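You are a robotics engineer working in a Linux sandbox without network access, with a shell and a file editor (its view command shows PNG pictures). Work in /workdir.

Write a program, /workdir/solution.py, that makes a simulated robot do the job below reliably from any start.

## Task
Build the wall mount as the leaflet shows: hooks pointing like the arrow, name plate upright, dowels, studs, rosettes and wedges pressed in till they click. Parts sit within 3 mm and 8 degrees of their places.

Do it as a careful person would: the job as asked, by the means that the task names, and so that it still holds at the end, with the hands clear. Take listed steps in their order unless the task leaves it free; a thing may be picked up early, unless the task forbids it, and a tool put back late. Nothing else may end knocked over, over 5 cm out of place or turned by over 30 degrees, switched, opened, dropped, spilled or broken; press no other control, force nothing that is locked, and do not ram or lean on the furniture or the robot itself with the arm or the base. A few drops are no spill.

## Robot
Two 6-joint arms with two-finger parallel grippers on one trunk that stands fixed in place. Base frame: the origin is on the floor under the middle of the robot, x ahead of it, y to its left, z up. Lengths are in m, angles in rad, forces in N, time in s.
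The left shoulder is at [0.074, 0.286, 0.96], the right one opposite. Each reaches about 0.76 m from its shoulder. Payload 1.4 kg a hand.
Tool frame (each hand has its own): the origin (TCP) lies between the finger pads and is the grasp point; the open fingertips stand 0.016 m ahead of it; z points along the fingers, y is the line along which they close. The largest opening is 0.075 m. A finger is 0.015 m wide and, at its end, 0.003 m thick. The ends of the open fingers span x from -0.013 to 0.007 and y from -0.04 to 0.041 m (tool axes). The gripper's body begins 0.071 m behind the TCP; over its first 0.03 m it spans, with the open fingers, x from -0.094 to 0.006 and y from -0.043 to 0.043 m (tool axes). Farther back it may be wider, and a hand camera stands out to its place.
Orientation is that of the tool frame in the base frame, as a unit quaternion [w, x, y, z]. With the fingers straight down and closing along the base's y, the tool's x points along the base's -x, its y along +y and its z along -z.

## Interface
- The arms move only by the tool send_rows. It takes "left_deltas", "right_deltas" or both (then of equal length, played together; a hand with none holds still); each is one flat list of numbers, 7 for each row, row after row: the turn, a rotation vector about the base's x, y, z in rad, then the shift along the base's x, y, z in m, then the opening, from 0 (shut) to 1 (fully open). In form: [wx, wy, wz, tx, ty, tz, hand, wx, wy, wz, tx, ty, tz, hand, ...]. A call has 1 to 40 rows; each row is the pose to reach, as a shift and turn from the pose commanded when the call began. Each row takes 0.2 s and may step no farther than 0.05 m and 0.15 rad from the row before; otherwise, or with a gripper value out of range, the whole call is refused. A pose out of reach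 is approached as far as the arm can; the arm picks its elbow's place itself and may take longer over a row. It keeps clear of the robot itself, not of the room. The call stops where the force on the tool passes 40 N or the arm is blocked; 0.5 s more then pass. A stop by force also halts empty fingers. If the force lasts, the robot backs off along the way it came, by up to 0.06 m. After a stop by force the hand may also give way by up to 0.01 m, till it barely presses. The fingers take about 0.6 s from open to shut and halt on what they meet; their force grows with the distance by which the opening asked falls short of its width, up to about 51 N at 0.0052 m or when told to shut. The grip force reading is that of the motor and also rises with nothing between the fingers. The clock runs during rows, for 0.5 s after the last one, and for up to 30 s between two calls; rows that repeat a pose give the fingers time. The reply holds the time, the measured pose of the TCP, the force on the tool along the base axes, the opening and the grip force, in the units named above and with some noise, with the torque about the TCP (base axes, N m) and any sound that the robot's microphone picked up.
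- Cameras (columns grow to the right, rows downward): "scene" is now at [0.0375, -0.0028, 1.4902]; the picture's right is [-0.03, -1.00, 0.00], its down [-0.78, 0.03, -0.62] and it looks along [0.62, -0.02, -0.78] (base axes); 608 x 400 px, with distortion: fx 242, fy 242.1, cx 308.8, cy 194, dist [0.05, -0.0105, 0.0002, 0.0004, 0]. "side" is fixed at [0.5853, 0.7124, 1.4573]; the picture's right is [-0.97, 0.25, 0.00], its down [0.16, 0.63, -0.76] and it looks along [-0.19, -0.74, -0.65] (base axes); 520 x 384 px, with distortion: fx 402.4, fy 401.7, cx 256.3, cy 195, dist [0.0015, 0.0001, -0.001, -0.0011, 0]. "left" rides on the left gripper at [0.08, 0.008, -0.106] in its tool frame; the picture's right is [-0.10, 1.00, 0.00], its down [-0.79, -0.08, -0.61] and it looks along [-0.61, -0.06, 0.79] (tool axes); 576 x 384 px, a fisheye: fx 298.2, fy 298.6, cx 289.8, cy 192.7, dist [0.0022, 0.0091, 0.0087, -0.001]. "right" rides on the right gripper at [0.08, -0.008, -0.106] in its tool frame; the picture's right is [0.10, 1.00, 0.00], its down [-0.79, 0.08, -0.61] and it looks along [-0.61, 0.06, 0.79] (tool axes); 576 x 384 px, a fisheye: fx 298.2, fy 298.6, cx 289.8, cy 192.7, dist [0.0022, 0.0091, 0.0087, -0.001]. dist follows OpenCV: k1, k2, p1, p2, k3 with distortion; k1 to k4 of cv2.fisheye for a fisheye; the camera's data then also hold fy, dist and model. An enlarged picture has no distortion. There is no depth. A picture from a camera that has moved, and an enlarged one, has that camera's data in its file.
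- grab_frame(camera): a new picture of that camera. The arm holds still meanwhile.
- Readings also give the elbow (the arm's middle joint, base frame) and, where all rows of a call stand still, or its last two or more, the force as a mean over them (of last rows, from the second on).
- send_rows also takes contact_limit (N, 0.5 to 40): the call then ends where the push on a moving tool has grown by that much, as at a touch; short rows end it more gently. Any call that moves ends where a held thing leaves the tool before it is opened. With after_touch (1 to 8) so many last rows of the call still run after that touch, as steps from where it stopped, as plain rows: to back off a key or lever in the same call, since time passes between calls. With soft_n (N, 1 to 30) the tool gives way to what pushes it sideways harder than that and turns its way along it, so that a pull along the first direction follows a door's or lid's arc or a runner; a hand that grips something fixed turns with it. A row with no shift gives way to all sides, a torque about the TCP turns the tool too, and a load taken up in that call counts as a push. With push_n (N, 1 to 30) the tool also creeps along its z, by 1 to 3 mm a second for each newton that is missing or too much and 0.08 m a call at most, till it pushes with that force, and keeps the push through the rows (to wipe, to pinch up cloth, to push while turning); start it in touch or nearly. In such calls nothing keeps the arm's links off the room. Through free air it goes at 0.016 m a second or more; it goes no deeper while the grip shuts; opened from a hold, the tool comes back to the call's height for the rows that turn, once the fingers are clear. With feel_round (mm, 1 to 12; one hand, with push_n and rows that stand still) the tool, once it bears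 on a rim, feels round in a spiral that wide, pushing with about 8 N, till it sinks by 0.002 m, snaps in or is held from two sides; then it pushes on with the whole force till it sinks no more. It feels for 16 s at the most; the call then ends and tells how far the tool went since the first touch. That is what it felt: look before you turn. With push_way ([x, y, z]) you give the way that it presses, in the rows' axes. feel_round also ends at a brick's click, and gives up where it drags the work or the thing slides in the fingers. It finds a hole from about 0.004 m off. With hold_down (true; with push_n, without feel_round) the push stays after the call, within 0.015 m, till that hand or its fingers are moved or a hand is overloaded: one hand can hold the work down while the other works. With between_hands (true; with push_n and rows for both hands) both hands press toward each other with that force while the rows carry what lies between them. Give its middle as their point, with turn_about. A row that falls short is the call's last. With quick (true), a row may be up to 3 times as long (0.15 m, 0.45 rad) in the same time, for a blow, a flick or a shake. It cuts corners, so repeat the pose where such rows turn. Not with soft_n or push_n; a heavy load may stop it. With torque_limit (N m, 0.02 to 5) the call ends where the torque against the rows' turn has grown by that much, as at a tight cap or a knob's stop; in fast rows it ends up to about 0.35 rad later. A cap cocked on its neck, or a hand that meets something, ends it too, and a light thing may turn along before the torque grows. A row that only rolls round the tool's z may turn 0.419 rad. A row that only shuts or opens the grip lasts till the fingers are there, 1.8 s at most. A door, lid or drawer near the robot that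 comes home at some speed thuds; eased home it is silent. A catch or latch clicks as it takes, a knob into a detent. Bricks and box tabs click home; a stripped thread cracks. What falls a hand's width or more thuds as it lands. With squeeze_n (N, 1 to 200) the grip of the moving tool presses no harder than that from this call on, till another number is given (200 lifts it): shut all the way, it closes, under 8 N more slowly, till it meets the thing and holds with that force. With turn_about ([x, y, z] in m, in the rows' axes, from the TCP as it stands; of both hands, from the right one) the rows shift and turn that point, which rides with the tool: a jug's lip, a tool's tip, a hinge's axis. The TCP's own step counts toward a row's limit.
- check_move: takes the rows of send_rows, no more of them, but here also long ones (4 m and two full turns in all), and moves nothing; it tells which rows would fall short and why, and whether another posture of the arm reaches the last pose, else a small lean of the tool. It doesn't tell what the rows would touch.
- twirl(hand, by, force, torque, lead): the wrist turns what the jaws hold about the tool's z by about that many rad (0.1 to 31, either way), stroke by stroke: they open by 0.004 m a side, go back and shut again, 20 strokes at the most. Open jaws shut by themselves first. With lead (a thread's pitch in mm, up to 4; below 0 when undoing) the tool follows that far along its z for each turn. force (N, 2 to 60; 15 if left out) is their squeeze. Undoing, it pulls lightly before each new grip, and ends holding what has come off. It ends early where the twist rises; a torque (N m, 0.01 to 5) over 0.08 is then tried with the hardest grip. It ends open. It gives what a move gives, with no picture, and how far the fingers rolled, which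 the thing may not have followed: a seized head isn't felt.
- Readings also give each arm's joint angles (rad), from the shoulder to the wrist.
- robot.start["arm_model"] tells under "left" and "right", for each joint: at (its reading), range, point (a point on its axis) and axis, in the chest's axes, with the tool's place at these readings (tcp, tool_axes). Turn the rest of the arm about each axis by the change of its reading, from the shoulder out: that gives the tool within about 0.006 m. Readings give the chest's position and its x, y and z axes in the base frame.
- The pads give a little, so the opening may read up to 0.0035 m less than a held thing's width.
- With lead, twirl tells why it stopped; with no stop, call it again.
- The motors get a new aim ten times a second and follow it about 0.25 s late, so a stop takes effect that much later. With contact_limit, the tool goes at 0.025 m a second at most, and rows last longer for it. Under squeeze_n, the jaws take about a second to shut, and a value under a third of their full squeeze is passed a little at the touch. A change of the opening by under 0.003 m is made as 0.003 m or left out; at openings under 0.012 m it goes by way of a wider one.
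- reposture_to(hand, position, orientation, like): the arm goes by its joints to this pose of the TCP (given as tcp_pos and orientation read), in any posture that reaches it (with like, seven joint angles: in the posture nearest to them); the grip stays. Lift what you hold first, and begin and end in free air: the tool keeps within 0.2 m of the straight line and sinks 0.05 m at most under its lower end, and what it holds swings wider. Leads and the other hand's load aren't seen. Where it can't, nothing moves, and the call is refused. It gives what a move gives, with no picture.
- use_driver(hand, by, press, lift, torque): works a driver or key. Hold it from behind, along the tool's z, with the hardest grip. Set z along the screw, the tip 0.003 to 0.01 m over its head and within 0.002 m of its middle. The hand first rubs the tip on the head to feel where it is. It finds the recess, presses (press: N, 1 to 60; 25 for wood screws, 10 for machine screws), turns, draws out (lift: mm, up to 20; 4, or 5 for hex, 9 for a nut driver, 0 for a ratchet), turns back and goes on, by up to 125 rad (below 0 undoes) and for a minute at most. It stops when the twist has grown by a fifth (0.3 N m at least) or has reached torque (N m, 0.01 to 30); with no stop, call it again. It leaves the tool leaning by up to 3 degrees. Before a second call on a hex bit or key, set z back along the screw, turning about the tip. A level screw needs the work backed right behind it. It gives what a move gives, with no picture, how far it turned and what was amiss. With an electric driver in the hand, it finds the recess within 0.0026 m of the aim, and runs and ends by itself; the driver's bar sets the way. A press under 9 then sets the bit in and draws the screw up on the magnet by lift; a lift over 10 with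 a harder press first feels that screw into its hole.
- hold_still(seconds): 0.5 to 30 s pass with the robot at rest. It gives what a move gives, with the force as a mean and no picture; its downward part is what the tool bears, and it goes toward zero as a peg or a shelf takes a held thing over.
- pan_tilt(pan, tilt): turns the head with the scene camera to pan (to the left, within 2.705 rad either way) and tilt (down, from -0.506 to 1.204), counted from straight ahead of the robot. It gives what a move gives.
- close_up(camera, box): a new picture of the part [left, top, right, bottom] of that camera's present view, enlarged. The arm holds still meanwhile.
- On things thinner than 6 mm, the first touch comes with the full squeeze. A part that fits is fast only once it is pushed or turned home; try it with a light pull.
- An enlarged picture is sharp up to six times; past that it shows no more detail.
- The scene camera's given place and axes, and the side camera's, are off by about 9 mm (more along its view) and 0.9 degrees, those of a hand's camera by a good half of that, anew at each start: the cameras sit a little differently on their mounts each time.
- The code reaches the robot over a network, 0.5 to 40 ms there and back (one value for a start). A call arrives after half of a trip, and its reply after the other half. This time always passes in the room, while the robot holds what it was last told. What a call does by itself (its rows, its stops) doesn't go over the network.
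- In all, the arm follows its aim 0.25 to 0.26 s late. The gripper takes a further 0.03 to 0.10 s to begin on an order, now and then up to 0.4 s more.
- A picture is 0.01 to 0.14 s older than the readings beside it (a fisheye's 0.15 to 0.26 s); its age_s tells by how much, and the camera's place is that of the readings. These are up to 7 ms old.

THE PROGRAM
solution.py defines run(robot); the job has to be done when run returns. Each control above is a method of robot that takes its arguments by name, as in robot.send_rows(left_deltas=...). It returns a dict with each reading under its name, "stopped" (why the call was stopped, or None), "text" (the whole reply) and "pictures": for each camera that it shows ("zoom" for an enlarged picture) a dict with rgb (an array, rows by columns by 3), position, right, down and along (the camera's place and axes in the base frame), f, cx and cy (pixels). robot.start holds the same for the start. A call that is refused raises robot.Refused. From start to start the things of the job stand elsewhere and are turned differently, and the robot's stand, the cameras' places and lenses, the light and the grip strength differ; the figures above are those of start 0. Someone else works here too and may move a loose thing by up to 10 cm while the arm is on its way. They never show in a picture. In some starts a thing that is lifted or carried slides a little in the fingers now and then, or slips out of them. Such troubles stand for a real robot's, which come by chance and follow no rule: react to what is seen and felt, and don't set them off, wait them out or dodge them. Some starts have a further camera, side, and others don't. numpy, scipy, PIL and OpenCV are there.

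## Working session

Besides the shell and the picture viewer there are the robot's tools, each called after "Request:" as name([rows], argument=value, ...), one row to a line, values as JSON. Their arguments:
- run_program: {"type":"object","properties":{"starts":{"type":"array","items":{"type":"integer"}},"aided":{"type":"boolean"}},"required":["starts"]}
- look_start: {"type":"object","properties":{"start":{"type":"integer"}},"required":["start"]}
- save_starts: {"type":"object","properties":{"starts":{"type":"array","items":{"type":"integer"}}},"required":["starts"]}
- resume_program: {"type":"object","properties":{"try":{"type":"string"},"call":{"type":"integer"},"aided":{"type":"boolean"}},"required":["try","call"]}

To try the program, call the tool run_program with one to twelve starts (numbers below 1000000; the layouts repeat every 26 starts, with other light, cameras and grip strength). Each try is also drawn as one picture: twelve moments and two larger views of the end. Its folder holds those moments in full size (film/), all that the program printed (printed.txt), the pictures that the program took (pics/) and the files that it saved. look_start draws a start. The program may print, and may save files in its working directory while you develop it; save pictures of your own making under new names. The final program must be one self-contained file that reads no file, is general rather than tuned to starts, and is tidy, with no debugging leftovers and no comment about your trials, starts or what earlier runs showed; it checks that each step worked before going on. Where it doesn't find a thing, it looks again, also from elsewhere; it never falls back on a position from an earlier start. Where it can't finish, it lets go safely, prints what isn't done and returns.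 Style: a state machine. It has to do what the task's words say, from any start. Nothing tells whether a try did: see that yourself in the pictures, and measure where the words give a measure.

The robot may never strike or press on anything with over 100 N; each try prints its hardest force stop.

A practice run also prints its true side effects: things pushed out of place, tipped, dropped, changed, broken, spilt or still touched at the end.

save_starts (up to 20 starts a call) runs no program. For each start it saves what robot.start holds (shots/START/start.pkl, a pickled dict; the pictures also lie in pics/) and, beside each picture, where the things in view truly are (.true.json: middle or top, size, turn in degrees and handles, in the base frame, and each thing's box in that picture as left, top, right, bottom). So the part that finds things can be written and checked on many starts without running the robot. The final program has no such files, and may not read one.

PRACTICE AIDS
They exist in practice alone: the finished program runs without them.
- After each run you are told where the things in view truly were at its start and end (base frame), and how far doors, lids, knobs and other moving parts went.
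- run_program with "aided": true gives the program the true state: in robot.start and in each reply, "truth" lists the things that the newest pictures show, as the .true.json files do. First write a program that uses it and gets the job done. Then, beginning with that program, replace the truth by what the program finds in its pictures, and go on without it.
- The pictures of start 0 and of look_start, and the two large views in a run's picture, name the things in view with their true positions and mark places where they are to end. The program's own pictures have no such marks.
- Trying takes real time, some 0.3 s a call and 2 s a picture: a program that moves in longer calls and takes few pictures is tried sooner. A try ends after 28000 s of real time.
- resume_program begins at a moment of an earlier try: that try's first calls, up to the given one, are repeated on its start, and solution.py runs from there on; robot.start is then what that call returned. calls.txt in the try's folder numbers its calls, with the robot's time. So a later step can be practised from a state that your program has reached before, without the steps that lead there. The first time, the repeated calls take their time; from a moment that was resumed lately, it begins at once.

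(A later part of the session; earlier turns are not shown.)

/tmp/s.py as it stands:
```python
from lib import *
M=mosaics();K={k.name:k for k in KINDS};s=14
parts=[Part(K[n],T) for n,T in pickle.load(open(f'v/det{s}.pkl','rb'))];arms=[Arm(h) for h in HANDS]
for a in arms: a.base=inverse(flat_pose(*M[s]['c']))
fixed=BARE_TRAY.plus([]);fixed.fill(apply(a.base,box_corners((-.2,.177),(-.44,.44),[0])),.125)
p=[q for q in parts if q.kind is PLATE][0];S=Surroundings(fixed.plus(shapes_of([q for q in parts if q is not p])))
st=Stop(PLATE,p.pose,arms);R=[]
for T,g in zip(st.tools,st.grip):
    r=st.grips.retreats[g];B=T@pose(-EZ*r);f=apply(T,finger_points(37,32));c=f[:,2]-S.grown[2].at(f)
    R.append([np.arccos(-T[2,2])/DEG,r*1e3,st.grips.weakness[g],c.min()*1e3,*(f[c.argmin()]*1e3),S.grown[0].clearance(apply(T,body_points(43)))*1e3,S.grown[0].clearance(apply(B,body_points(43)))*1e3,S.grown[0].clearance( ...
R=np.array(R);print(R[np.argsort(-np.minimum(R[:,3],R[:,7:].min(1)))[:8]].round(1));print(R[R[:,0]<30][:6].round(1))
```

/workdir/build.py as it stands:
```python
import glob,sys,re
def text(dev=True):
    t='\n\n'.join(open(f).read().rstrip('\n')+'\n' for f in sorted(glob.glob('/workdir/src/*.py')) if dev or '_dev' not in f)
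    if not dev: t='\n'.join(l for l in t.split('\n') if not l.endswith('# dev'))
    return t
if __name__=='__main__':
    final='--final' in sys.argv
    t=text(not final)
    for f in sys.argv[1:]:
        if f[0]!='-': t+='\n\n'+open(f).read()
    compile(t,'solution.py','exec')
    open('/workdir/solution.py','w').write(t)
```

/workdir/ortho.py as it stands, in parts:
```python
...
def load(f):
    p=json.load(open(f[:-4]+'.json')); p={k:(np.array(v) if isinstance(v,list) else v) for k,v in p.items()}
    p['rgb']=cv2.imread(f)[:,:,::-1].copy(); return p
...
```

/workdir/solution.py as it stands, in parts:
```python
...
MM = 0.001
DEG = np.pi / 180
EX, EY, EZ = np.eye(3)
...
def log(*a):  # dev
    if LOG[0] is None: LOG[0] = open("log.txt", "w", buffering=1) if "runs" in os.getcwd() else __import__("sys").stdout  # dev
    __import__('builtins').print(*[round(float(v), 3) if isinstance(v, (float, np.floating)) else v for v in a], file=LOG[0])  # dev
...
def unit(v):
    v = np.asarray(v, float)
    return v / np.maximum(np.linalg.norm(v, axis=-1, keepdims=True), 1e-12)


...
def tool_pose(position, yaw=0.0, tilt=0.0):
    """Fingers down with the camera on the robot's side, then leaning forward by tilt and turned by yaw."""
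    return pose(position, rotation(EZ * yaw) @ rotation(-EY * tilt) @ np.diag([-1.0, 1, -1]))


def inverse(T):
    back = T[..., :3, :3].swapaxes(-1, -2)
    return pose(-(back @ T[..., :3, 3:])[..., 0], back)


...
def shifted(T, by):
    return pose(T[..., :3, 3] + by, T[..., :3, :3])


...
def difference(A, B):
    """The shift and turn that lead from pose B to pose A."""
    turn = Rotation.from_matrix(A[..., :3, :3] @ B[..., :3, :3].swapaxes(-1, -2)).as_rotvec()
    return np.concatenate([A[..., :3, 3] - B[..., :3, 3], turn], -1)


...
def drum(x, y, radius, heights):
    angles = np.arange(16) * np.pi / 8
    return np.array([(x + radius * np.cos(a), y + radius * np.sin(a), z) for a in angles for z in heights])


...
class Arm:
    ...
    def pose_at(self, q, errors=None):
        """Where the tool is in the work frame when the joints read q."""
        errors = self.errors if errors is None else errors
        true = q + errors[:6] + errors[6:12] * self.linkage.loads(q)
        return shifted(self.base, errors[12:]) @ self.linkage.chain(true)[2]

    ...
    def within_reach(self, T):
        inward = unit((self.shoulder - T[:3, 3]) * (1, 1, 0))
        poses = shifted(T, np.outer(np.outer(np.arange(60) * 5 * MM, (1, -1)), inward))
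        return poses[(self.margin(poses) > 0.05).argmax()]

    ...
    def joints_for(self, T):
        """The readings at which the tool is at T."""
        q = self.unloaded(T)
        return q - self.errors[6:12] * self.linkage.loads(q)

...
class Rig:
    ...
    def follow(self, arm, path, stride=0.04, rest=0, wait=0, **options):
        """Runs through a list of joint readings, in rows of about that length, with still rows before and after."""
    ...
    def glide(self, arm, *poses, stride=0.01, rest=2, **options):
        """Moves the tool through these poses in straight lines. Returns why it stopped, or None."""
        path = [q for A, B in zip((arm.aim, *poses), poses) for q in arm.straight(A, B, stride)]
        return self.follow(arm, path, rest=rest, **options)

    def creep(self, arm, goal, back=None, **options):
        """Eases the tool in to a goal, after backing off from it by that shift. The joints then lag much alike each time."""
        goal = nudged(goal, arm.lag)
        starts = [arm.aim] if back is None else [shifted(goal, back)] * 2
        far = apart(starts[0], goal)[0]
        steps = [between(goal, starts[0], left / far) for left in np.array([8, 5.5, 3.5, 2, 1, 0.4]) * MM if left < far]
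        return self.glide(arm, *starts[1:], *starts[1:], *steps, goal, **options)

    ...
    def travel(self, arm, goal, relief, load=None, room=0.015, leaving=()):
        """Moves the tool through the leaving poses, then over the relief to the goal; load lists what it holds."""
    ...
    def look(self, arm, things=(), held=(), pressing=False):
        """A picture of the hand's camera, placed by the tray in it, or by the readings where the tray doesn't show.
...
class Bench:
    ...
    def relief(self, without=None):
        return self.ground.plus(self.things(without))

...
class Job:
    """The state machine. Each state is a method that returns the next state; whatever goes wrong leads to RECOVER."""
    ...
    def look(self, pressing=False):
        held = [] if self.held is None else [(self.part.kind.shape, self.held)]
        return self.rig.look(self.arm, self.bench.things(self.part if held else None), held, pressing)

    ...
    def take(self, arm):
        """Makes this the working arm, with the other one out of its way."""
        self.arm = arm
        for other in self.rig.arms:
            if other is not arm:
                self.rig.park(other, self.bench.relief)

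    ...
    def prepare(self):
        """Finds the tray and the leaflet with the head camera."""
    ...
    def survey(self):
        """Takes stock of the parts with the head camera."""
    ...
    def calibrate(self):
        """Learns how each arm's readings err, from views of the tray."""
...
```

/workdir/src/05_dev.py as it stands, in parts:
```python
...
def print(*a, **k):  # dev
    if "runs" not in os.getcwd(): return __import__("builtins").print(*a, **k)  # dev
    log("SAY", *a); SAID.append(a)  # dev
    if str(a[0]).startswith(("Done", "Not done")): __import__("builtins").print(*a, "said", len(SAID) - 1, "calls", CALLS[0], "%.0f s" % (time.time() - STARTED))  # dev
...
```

```bash
cd /workdir; cp solution.py exp/sol_016.py; cat > exp/servo_tail.py <<'F'


def run(robot):
    job = Job(robot); job.prepare(); job.survey(); job.calibrate()
    rig, out, rnd = job.rig, [], np.random.default_rng(1)
    for hand, p, yaw, tilt in ((0, (.05, .07, .085), 0, 42), (1, (-.05, -.07, .085), 20, 20), (0, (-.12, .05, .085), -90, 0), (1, (-.15, -.2, .085), 0, 0)):
        arm = rig.arms[hand]; job.take(arm); T = arm.within_reach(tool_pose(p, yaw * DEG, tilt * DEG)); arm.opening = .2
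        rig.travel(arm, T, job.bench.relief()); job.look(); arm.offset = np.zeros(6)
        q0 = arm.joints_for(T)
        sideways = np.cross(EZ, unit(T[:3, 3] - arm.shoulder)); A = EZ * 8 * MM + sideways * np.copysign(3 * MM, -sideways[0])
        shifts = drum(0, 0, 5 * MM, [8 * MM]); shifts = shifts[shifts[:, 0] < MM]
        B = shifts[np.abs(arm.joints_for(shifted(T, shifts)) - q0)[:, :3].min(1).argmax()]
        signs = np.array(list(itertools.product((1, -1), repeat=6))) * np.array([.6, .8, .8, .8, .8, .8]) * DEG
        d = arm.pose_at(q0 + signs)[:, :3, 3] - T[:3, 3]; Dq = signs[(d[:, 2] - np.hypot(d[:, 0], d[:, 1]) * .7).argmax()]
        Cq = signs[np.linalg.norm(d, axis=1).argmin()] / np.abs(signs[0]) * DEG
        log("backs", A / MM, B / MM, (arm.pose_at(q0 + Dq)[:3, 3] - T[:3, 3]) / MM, Cq / DEG)
        for name in "ABDEFGH":
            for k in range(7):
                goal = shifted(T, rnd.uniform(-1.5, 1.5, 3) * MM); q = arm.joints_for(goal)
                if name in "AB": rig.creep(arm, goal, A if name == "A" else B, contact_limit=12)
                elif name == "D": rig.follow(arm, [q + Dq * s for s in (1, 1, .65, .42, .24, .12, .05, 0)], rest=2, contact_limit=12)
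                elif name == "E": rig.glide(arm, goal, stride=.5 * MM, contact_limit=12)
                elif name == "F": rig.follow(arm, [q + Cq * a * (-1) ** i for i, a in enumerate(np.linspace(.5, 0.05, 12))] + [q], rest=2)
                elif name == "G": rig.follow(arm, [q + Cq * a * (-1) ** i for i, a in enumerate(np.linspace(.35, 0.07, 8)) for _ in (0, 1)] + [q], rest=2)
                else: rig.follow(arm, [q + Cq * a * (-1) ** i for i, a in enumerate(np.linspace(.28, 0.03, 12))] + [q], rest=2)
                e = arm.errors.copy(); view = job.look(pressing=True)
                seen = view.pose @ inverse(arm.mount)
                out.append((p, name, difference(seen, goal), difference(arm.pose_at(arm.q), goal), arm.q - q))
            pickle.dump(out, open("servo.pkl", "wb"))
    job.take(None)
F
cat solution.py exp/servo_tail.py > /tmp/s.py; cp /tmp/s.py solution.py
```

```text
(no output)
```

Request:
run_program(starts=[28,34])

```text
start 28: the program ran to its end; ended at 751 s after 449 calls; force stops 0; side effects: none; picture: runs/017_start28/film.png
truly, at the start (base frame, m): walnut batten middle [0.518, 0.293, 0.758], turned -90.0 degrees; pine hook middle [0.347, 0.14, 0.786], turned -9.0 degrees; pine hook middle [0.346, 0.398, 0.786], turned 159.0 degrees; walnut batten middle [0.518, -0.197, 0.758], turned -90.0 degrees; pine hook middle [0.533, 0.512, 0.749], turned 164.0 degrees; pine hook middle [0.622, 0.449, 0.786], turned 107.0 degrees; name plate middle [0.34, 0.307, 0.755], turned -76.0 degrees; maple dowel middle [0.367, -0.312, 0.768], turned 35.0 degrees; maple dowel middle [0.536, -0.241, 0.768], turned -66.0 degrees; maple dowel middle [0.319, -0.365, 0.746], turned 91.0 degrees; maple dowel middle [0.679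, -0.205, 0.757], turned -10.0 degrees; red wedge middle [0.393, -0.33, 0.769], turned -90.0 degrees; red wedge middle [0.463, -0.33, 0.769], turned -90.0 degrees; red wedge middle [0.533, -0.33, 0.769], turned -90.0 degrees; red wedge middle [0.603, -0.33, 0.769], turned -90.0 degrees; brass stud middle [0.475, 0.374, 0.766], turned 107.0 degrees
truly, at the end (base frame, m): walnut batten middle [0.518, 0.293, 0.758], turned -90.0 degrees; pine hook middle [0.347, 0.14, 0.786], turned -9.0 degrees; pine hook middle [0.346, 0.398, 0.786], turned 159.0 degrees; walnut batten middle [0.518, -0.197, 0.758], turned -90.0 degrees; pine hook middle [0.533, 0.512, 0.749], turned 164.0 degrees; pine hook middle [0.622, 0.449, 0.786], turned 107.0 degrees; name plate middle [0.34, 0.307, 0.755], turned -76.0 degrees; maple dowel middle [0.367, -0.312, 0.768], turned 35.0 degrees; maple dowel middle [0.536, -0.241, 0.768], turned -66.0 degrees; maple dowel middle [0.319, -0.365, 0.746], turned 91.0 degrees; maple dowel middle [0.679, -0.205, 0.757], turned -10.0 degrees; red wedge middle [0.393, -0.33, 0.769], turned -90.0 degrees; red wedge middle [0.463, -0.33, 0.769], turned -90.0 degrees; red wedge middle [0.533, -0.33, 0.769], turned -90.0 degrees; red wedge middle [0.603, -0.33, 0.769], turned -90.0 degrees; brass stud middle [0.475, 0.374, 0.766], turned 107.0 degrees

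start 34: the program ran to its end; ended at 747 s after 449 calls; force stops 0; side effects: none; picture: runs/017_start34/film.png
truly, at the start (base frame, m): walnut batten middle [0.568, 0.343, 0.758], turned -90.0 degrees; pine hook middle [0.66, 0.486, 0.786], turned 25.0 degrees; pine hook middle [0.443, 0.311, 0.786], turned 3.0 degrees; walnut batten middle [0.568, -0.147, 0.758], turned -90.0 degrees; pine hook middle [0.547, 0.457, 0.786], turned 1.0 degrees; pine hook middle [0.399, 0.479, 0.786], turned -94.0 degrees; name plate middle [0.421, 0.13, 0.755], turned -176.0 degrees; maple dowel middle [0.457, -0.239, 0.768], turned 160.0 degrees; maple dowel middle [0.434, -0.315, 0.768], turned -129.0 degrees; maple dowel middle [0.683, -0.301, 0.768], turned 71.0 degrees; maple dowel middle [0.692, -0.147, 0.768], turned 174.0 degrees; red wedge middle [0.443, -0.28, 0.769], turned -90.0 degrees; red wedge middle [0.513, -0.28, 0.769], turned -90.0 degrees; red wedge middle [0.583, -0.28, 0.769], turned -90.0 degrees; red wedge middle [0.653, -0.28, 0.769], turned -90.0 degrees; brass stud middle [0.402, -0.012, 0.766], turned -6.0 degrees
truly, at the end (base frame, m): walnut batten middle [0.568, 0.343, 0.758], turned -90.0 degrees; pine hook middle [0.66, 0.486, 0.786], turned 25.0 degrees; pine hook middle [0.443, 0.311, 0.786], turned 3.0 degrees; walnut batten middle [0.568, -0.147, 0.758], turned -90.0 degrees; pine hook middle [0.547, 0.457, 0.786], turned 1.0 degrees; pine hook middle [0.399, 0.479, 0.786], turned -94.0 degrees; name plate middle [0.421, 0.13, 0.755], turned -176.0 degrees; maple dowel middle [0.457, -0.239, 0.768], turned 160.0 degrees; maple dowel middle [0.434, -0.315, 0.768], turned -129.0 degrees; maple dowel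 middle [0.683, -0.301, 0.768], turned 71.0 degrees; maple dowel middle [0.692, -0.147, 0.768], turned 174.0 degrees; red wedge middle [0.443, -0.28, 0.769], turned -90.0 degrees; red wedge middle [0.513, -0.28, 0.769], turned -90.0 degrees; red wedge middle [0.583, -0.28, 0.769], turned -90.0 degrees; red wedge middle [0.653, -0.28, 0.769], turned -90.0 degrees; brass stud middle [0.402, -0.012, 0.766], turned -6.0 degrees
```

```bash
cd /workdir; python3 build.py; cat > /tmp/t.py <<'F'
from lib import *
import collections
np.set_printoptions(precision=2,suppress=True,linewidth=200)
D=collections.defaultdict(list)
for r in sys.argv[1:]:
    for p,n,s,rd,dq in pickle.load(open(f'runs/{r}/servo.pkl','rb')): D[n,r,p].append(np.r_[s[:3]/MM,rd[:3]/MM,dq/DEG])
for n in sorted({k[0] for k in D}):
    G=[np.array(v)[1:] for k,v in D.items() if k[0]==n]
    sd=np.sqrt(np.mean([g.var(0,ddof=1) for g in G],0));mean=np.sqrt(np.mean([g.mean(0)**2 for g in G],0))
    print(n,'seen sd',sd[:3],'read sd',sd[3:6],'read bias',mean[3:6],'q sd',sd[6:],'xy by pose',np.array([np.sqrt(g.var(0,ddof=1)[:2].sum()) for g in G]).round(1))
F
./py /tmp/t.py 017_start28 017_start34; grep backs runs/017_start28/log.txt
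```

```text
A seen sd [0.42 0.43 0.8 ] read sd [0.45 0.45 0.7 ] read bias [1.16 1.67 1.11] q sd [0.05 0.12 0.28 0.18 0.05 0.06] xy by pose [0.4 0.8 0.5 0.6 0.5 1.  0.3 0.5]
B seen sd [0.38 0.53 0.66] read sd [0.39 0.5  0.6 ] read bias [1.08 1.72 1.04] q sd [0.05 0.1  0.19 0.14 0.05 0.07] xy by pose [0.8 0.9 0.7 0.6 0.6 0.6 0.5 0.4]
D seen sd [0.49 0.56 0.76] read sd [0.49 0.53 0.65] read bias [1.2  1.76 1.09] q sd [0.07 0.19 0.36 0.26 0.14 0.13] xy by pose [0.6 0.6 1.  0.8 0.7 0.8 0.6 0.8]
E seen sd [0.77 0.7  1.14] read sd [0.67 0.4  0.89] read bias [1.28 1.74 0.74] q sd [0.05 0.2  0.32 0.2  0.07 0.08] xy by pose [1.  1.2 1.2 0.5 0.9 1.1 1.  1.1]
F seen sd [0.51 0.39 0.84] read sd [0.47 0.42 0.69] read bias [0.99 1.75 0.98] q sd [0.06 0.19 0.35 0.21 0.08 0.1 ] xy by pose [0.8 0.5 0.5 0.6 0.8 0.7 0.6 0.6]
G seen sd [0.73 0.52 0.88] read sd [0.63 0.49 0.74] read bias [1.2  1.7  0.66] q sd [0.07 0.16 0.38 0.26 0.13 0.1 ] xy by pose [0.9 0.9 0.9 1.1 1.  0.8 0.6 0.9]
H seen sd [0.62 0.55 0.74] read sd [0.63 0.42 0.6 ] read bias [0.99 1.85 0.79] q sd [0.06 0.14 0.31 0.21 0.09 0.08] xy by pose [0.7 0.7 0.9 0.9 0.6 0.9 1.  0.8]
backs [-0.945 -2.782  8.   ] [-1.913 -4.619  8.   ] [ 1.335 -3.736 10.778] [-1. -1.  1. -1. -1.  1.]
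backs [-1.609  2.444  8.   ] [-3.536  3.536  8.   ] [ 0.401  3.139 10.143] [-1. -1.  1. -1. -1.  1.]
backs [-1.404 -2.524  8.   ] [-3.536 -3.536  8.   ] [ 0.723 -3.334  9.128] [-1. -1.  1. -1. -1.  1.]
backs [-1.196  2.593  8.   ] [-1.913  4.619  8.   ] [1.95  1.687 7.517] [ 1. -1.  1. -1.  1. -1.]
```

```bash
cd /workdir; for x in "26 660 672" "27 436 448" "28 462 470"; do set -- $x; echo "-- $1"; W=150 ./lg 016_start$1 "NR>=$2 && NR<=$3+14" | grep -v "^confirm.*None\|^tray" | head -12; done; echo; W=130 ./lg 016_start71 'NR>=742 && NR<=838' | grep -v "^confirm.*None\|^tray\|^== \(PLAN\|EXAM\|CHECK\|SURV\)"
```

```text
-- 26
== ENTER hook 1374 s, cpu 144, 450 MB
== PUSH hook 1374 s, cpu 144, 450 MB
  slid? [-0.0 -0.1 0.0 | -0.1 0.0 -0.2] 0.528 [-0.0 0.4 -1.1 | 2.4 -0.3 0.6] 0.539
held [-0.1 -0.0 -0.0 | 0.1 -0.1 0.2] 0.528 0.99 at [-159.4    0.2    1.1] axis [-0.   0.2]
== RELEASE hook 1380 s, cpu 145, 450 MB
== CHECK hook 1382 s, cpu 145, 450 MB
refit hook [0.1 0.3 -0.2 | -0.0 0.2 0.3] 0.473 at [-159.3    0.5    0.9]
SAY The hook is not where it was taken to be.
found hook 0.923 [-151.5    0.1   35. ] [ 0. -0.  1.] 0.426
== PLAN hook 1384 s, cpu 146, 450 MB
route hook 1.007 [(1, [-38.0, -75.0, 19.0], 1.0)]
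plan right 1.007 width 19.0 ('+5/0', 7.0, array([-159.6,    0.1,    0. ])) ('+5/-0', 7.0, array([-37.6, -75. ,  19. ])) grip [ 2.397  0.    47.757]
-- 27
== ENTER hook 970 s, cpu 102, 436 MB
held hidden 0.414 at [ 43.9 -76.   20.7]
== PUSH hook 976 s, cpu 102, 436 MB
held hidden 0.414 at [ 44.7 -76.3  20.7]
== RELEASE hook 983 s, cpu 102, 436 MB
== CHECK hook 986 s, cpu 102, 436 MB
refit hook [0.7 0.2 -1.7 | 0.0 -1.9 -1.1] 0.355 at [ 45.4 -76.1  19. ]
SAY The hook is not where it was taken to be.
== SURVEY hook 998 s, cpu 110, 436 MB
found hook 0.742 [ 54.1 -75.8  54. ] [0. 0. 1.] -0.366
== PLAN None 1016 s, cpu 119, 436 MB
== EXAMINE hook 1016 s, cpu 119, 436 MB
-- 28
== PLAN None 1060 s, cpu 109, 442 MB
route hook 1.421 [(0, [44.0, 75.0, 19.0], 1.0)]
plan left 1.421 width 40.0 ('-30/-21', 7.0, array([-188.8,  357.2,    0. ])) ('-30/90', 7.0, array([44.4, 75. , 19. ])) grip [ 8.    -0.732 60.732]
== APPROACH hook 1060 s, cpu 109, 442 MB
refit hook [0.1 -0.3 -0.2 | -0.0 0.2 0.6] 0.474 at [-188.7  356.9   -0.2]
SAY The hook is not where it was taken to be.
found hook 1.172 [-191.9  349.3   35. ] [ 0. -0.  1.] 69.013
== PLAN hook 1065 s, cpu 110, 442 MB
route hook 1.106 [(0, [44.0, 75.0, 19.0], 1.0)]
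plan left 1.106 width 19.0 ('+20/69', 7.0, array([-194.8,  341.8,    0. ])) ('+20/-0', 7.0, array([44.4, 75. , 19. ])) grip [-6.624 -0.    45.891]
== APPROACH hook 1065 s, cpu 110, 442 MB
refit hook [6.0 16.1 -0.2 | -0.0 -0.3 179.5] 0.532 at [-188.8  357.9   -0.2]

== ENTER wedge 1538 s, cpu 155, 445 MB
  slid? [-0.0 -0.0 -0.0 | 0.1 -0.0 -0.1] 0.563 [-2.6 -0.1 0.7 | -0.1 8.8 0.1] 0.636
held [0.0 -0.0 0.0 | -0.0 -0.0 0.1] 0.563 0.584 at [-53.9  74.6  22.6] axis [-0.2 -0.4]
== PUSH wedge 1545 s, cpu 156, 445 MB
  #872 t1153 right 15 {'contact_limit': 31} at [-65.8  73.5  61. ] F [-2.3, 0.6, 3.7] gap 16.8/53 heard: snap
== RELEASE wedge 1559 s, cpu 156, 445 MB
placed wedge clicked
route wedge 3.897 [(1, [28.0, -75.0, 25.0], 1.0)]
route wedge 3.896 [(1, [28.0, -75.0, 25.0], 1.0)]
plan right 3.896 width 18.0 ('+35/0', 7.0, array([  65.1, -378.1,    0. ])) ('+35/-0', 4.5, array([ 28.5, -75. ,  25. ])) grip [-1
== APPROACH wedge 1571 s, cpu 158, 445 MB
refit wedge [0.4 0.2 0.4 | 0.2 -1.3 0.1] 0.704 at [  65.5 -377.9    0.4]
refit wedge [-0.4 0.1 0.2 | 0.1 -0.0 0.1] 0.868 at [  65.2 -377.9    0.6]
== GRASP wedge 1581 s, cpu 158, 445 MB
miss [-0.1 -2.2 0.1 | 0.1 0.3 -0.2]
miss [-0.6 -0.8 -0.6 | 0.1 0.2 0.1]
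held [-0.2 -0.2 -0.4 | 0.6 0.3 -0.2] 0.829 0.971 at [  64.9 -378.7    0.7] axis [-1.1  0.3]
== CARRY wedge 1590 s, cpu 159, 445 MB
== ALIGN wedge 1597 s, cpu 159, 445 MB
held [0.3 -0.1 -0.1 | 0.3 0.4 0.1] 0.866 0.987 at [ 25.5 -73.4  78.1] axis [-0.2  0.4]
miss [-5.8 2.4 42.1 | -0.4 -0.2 0.2]
held hidden 0.0 at [ 29.7 -75.8  36.4]
miss [-1.7 0.1 0.4 | 0.0 0.0 0.1]
held hidden 0.0 at [ 30.7 -75.4  35.4]
miss [-0.7 0.5 -0.6 | 0.2 0.2 0.2]
== ENTER wedge 1619 s, cpu 159, 445 MB
held hidden 0.042 at [ 29.  -76.2  23.1]
== PUSH wedge 1630 s, cpu 160, 445 MB
held hidden 0.0 at [ 28.8 -75.8  21.4]
== RELEASE wedge 1638 s, cpu 160, 445 MB
examine right -20/-90 [  29.063 -127.495  137.643]
refit wedge [0.1 -0.1 0.6 | -0.3 -0.4 0.1] 0.392 at [ 28.8 -75.9  22. ]
SAY The wedge is not where it was taken to be.
found wedge 0.476 [ 29.2 -76.8  47. ] [ 0. -0.  1.] 0.13
examine right -20/-90 [  29.171 -128.524  145.237]
refit wedge [-0.2 0.6 0.1 | 0.0 -0.1 0.2] 0.624 at [ 29.  -76.2  29.1]
placed wedge [0.5 -1.2 10.1 | 0.0 -0.1 0.4] home False
== PRESS wedge 1655 s, cpu 162, 445 MB
press right +14/88 [ 21.125 -73.228  70.626]
miss [-1.1 -0.1 1.9 | 0.3 -0.1 -0.3]
miss [-0.2 -0.1 -0.2 | -0.0 -0.0 -0.3]
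refit wedge [-0.2 -1.5 -1.7 | 0.9 -0.6 0.2] 0.495 at [ 28.8 -77.7  27.4]
placed wedge [0.3 -2.7 8.4 | 0.9 -0.7 0.5] home False
== PRESS wedge 1721 s, cpu 163, 445 MB
press right +14/88 [ 20.569 -75.293  70.619]
miss [-1.8 -0.1 0.4 | 0.0 0.0 -0.3]
miss [-0.4 0.1 0.2 | -0.0 0.0 -0.3]
refit wedge [-0.7 -2.5 -1.2 | -3.2 1.0 -1.0] 0.674 at [ 28.1 -80.3  26.2]
SAY The wedge is off its place.
confirm wedge [ 28.238 -79.542  44.152] -0.188 False
found wedge 0.787 [ 49.4 -90.2  43.3] [-1.   -0.01 -0.05] -90.011
examine right +30/15 [ 25.747 -96.511 115.767]
refit wedge [-0.6 0.6 -0.5 | -4.9 1.5 0.9] 0.191 at [ 66.8 -89.4  43.8]
SAY The wedge is not where it was taken to be.
found wedge 0.864 [ 36.2 -90.3  43.4] [-1.   -0.02 -0.08] -89.747
examine right +20/15 [ 25.07  -93.275 118.964]
refit wedge [-0.1 0.0 -0.1 | 0.5 -0.3 1.2] 0.182 at [ 54.  -90.   44.7]
SAY The wedge is not where it was taken to be.
found wedge 0.612 [ 48.6 -90.3  42.6] [-1.    0.   -0.01] -90.196
examine right +50/75 [  21.374 -192.01   150.501]
refit wedge [1.3 -3.0 0.1 | -0.1 -1.7 -6.2] 0.276 at [ 67.9 -93.3  42.9]
SAY The wedge is not where it was taken to be.
found wedge 0.569 [ 29.  -64.7  41.6] [-0.13 -0.99  0.  ] -7.704
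GIVE UP wedge
```

```bash
cd /workdir; wc -l src/*.py; ls; ls runs | tail -20
```

```text
    18 src/00_head.py
    91 src/05_dev.py
    69 src/10_poses.py
   191 src/20_shapes.py
   223 src/30_views.py
    81 src/40_tray.py
   119 src/42_parts.py
    61 src/43_relief.py
    99 src/45_gripper.py
   147 src/46_grips.py
   166 src/50_arms.py
   336 src/55_finding.py
   255 src/58_planning.py
   215 src/60_rig.py
    72 src/62_holding.py
   105 src/65_bench.py
   524 src/70_job.py
  2772 total
build.py
crop.py
ed.py
exp
kin.py
lg
lib.py
limit.txt
mont.py
ortho.py
pics
py
runs
shots
solution.py
src
start0
truth.py
v
012_start15
012_start19
013_start14
013_start37
013_start41
013_start45
013_start7
014_start14
014_start37
014_start41
014_start45
014_start7
016_start26
016_start27
016_start28
016_start34
016_start40
016_start71
017_start28
017_start34
```

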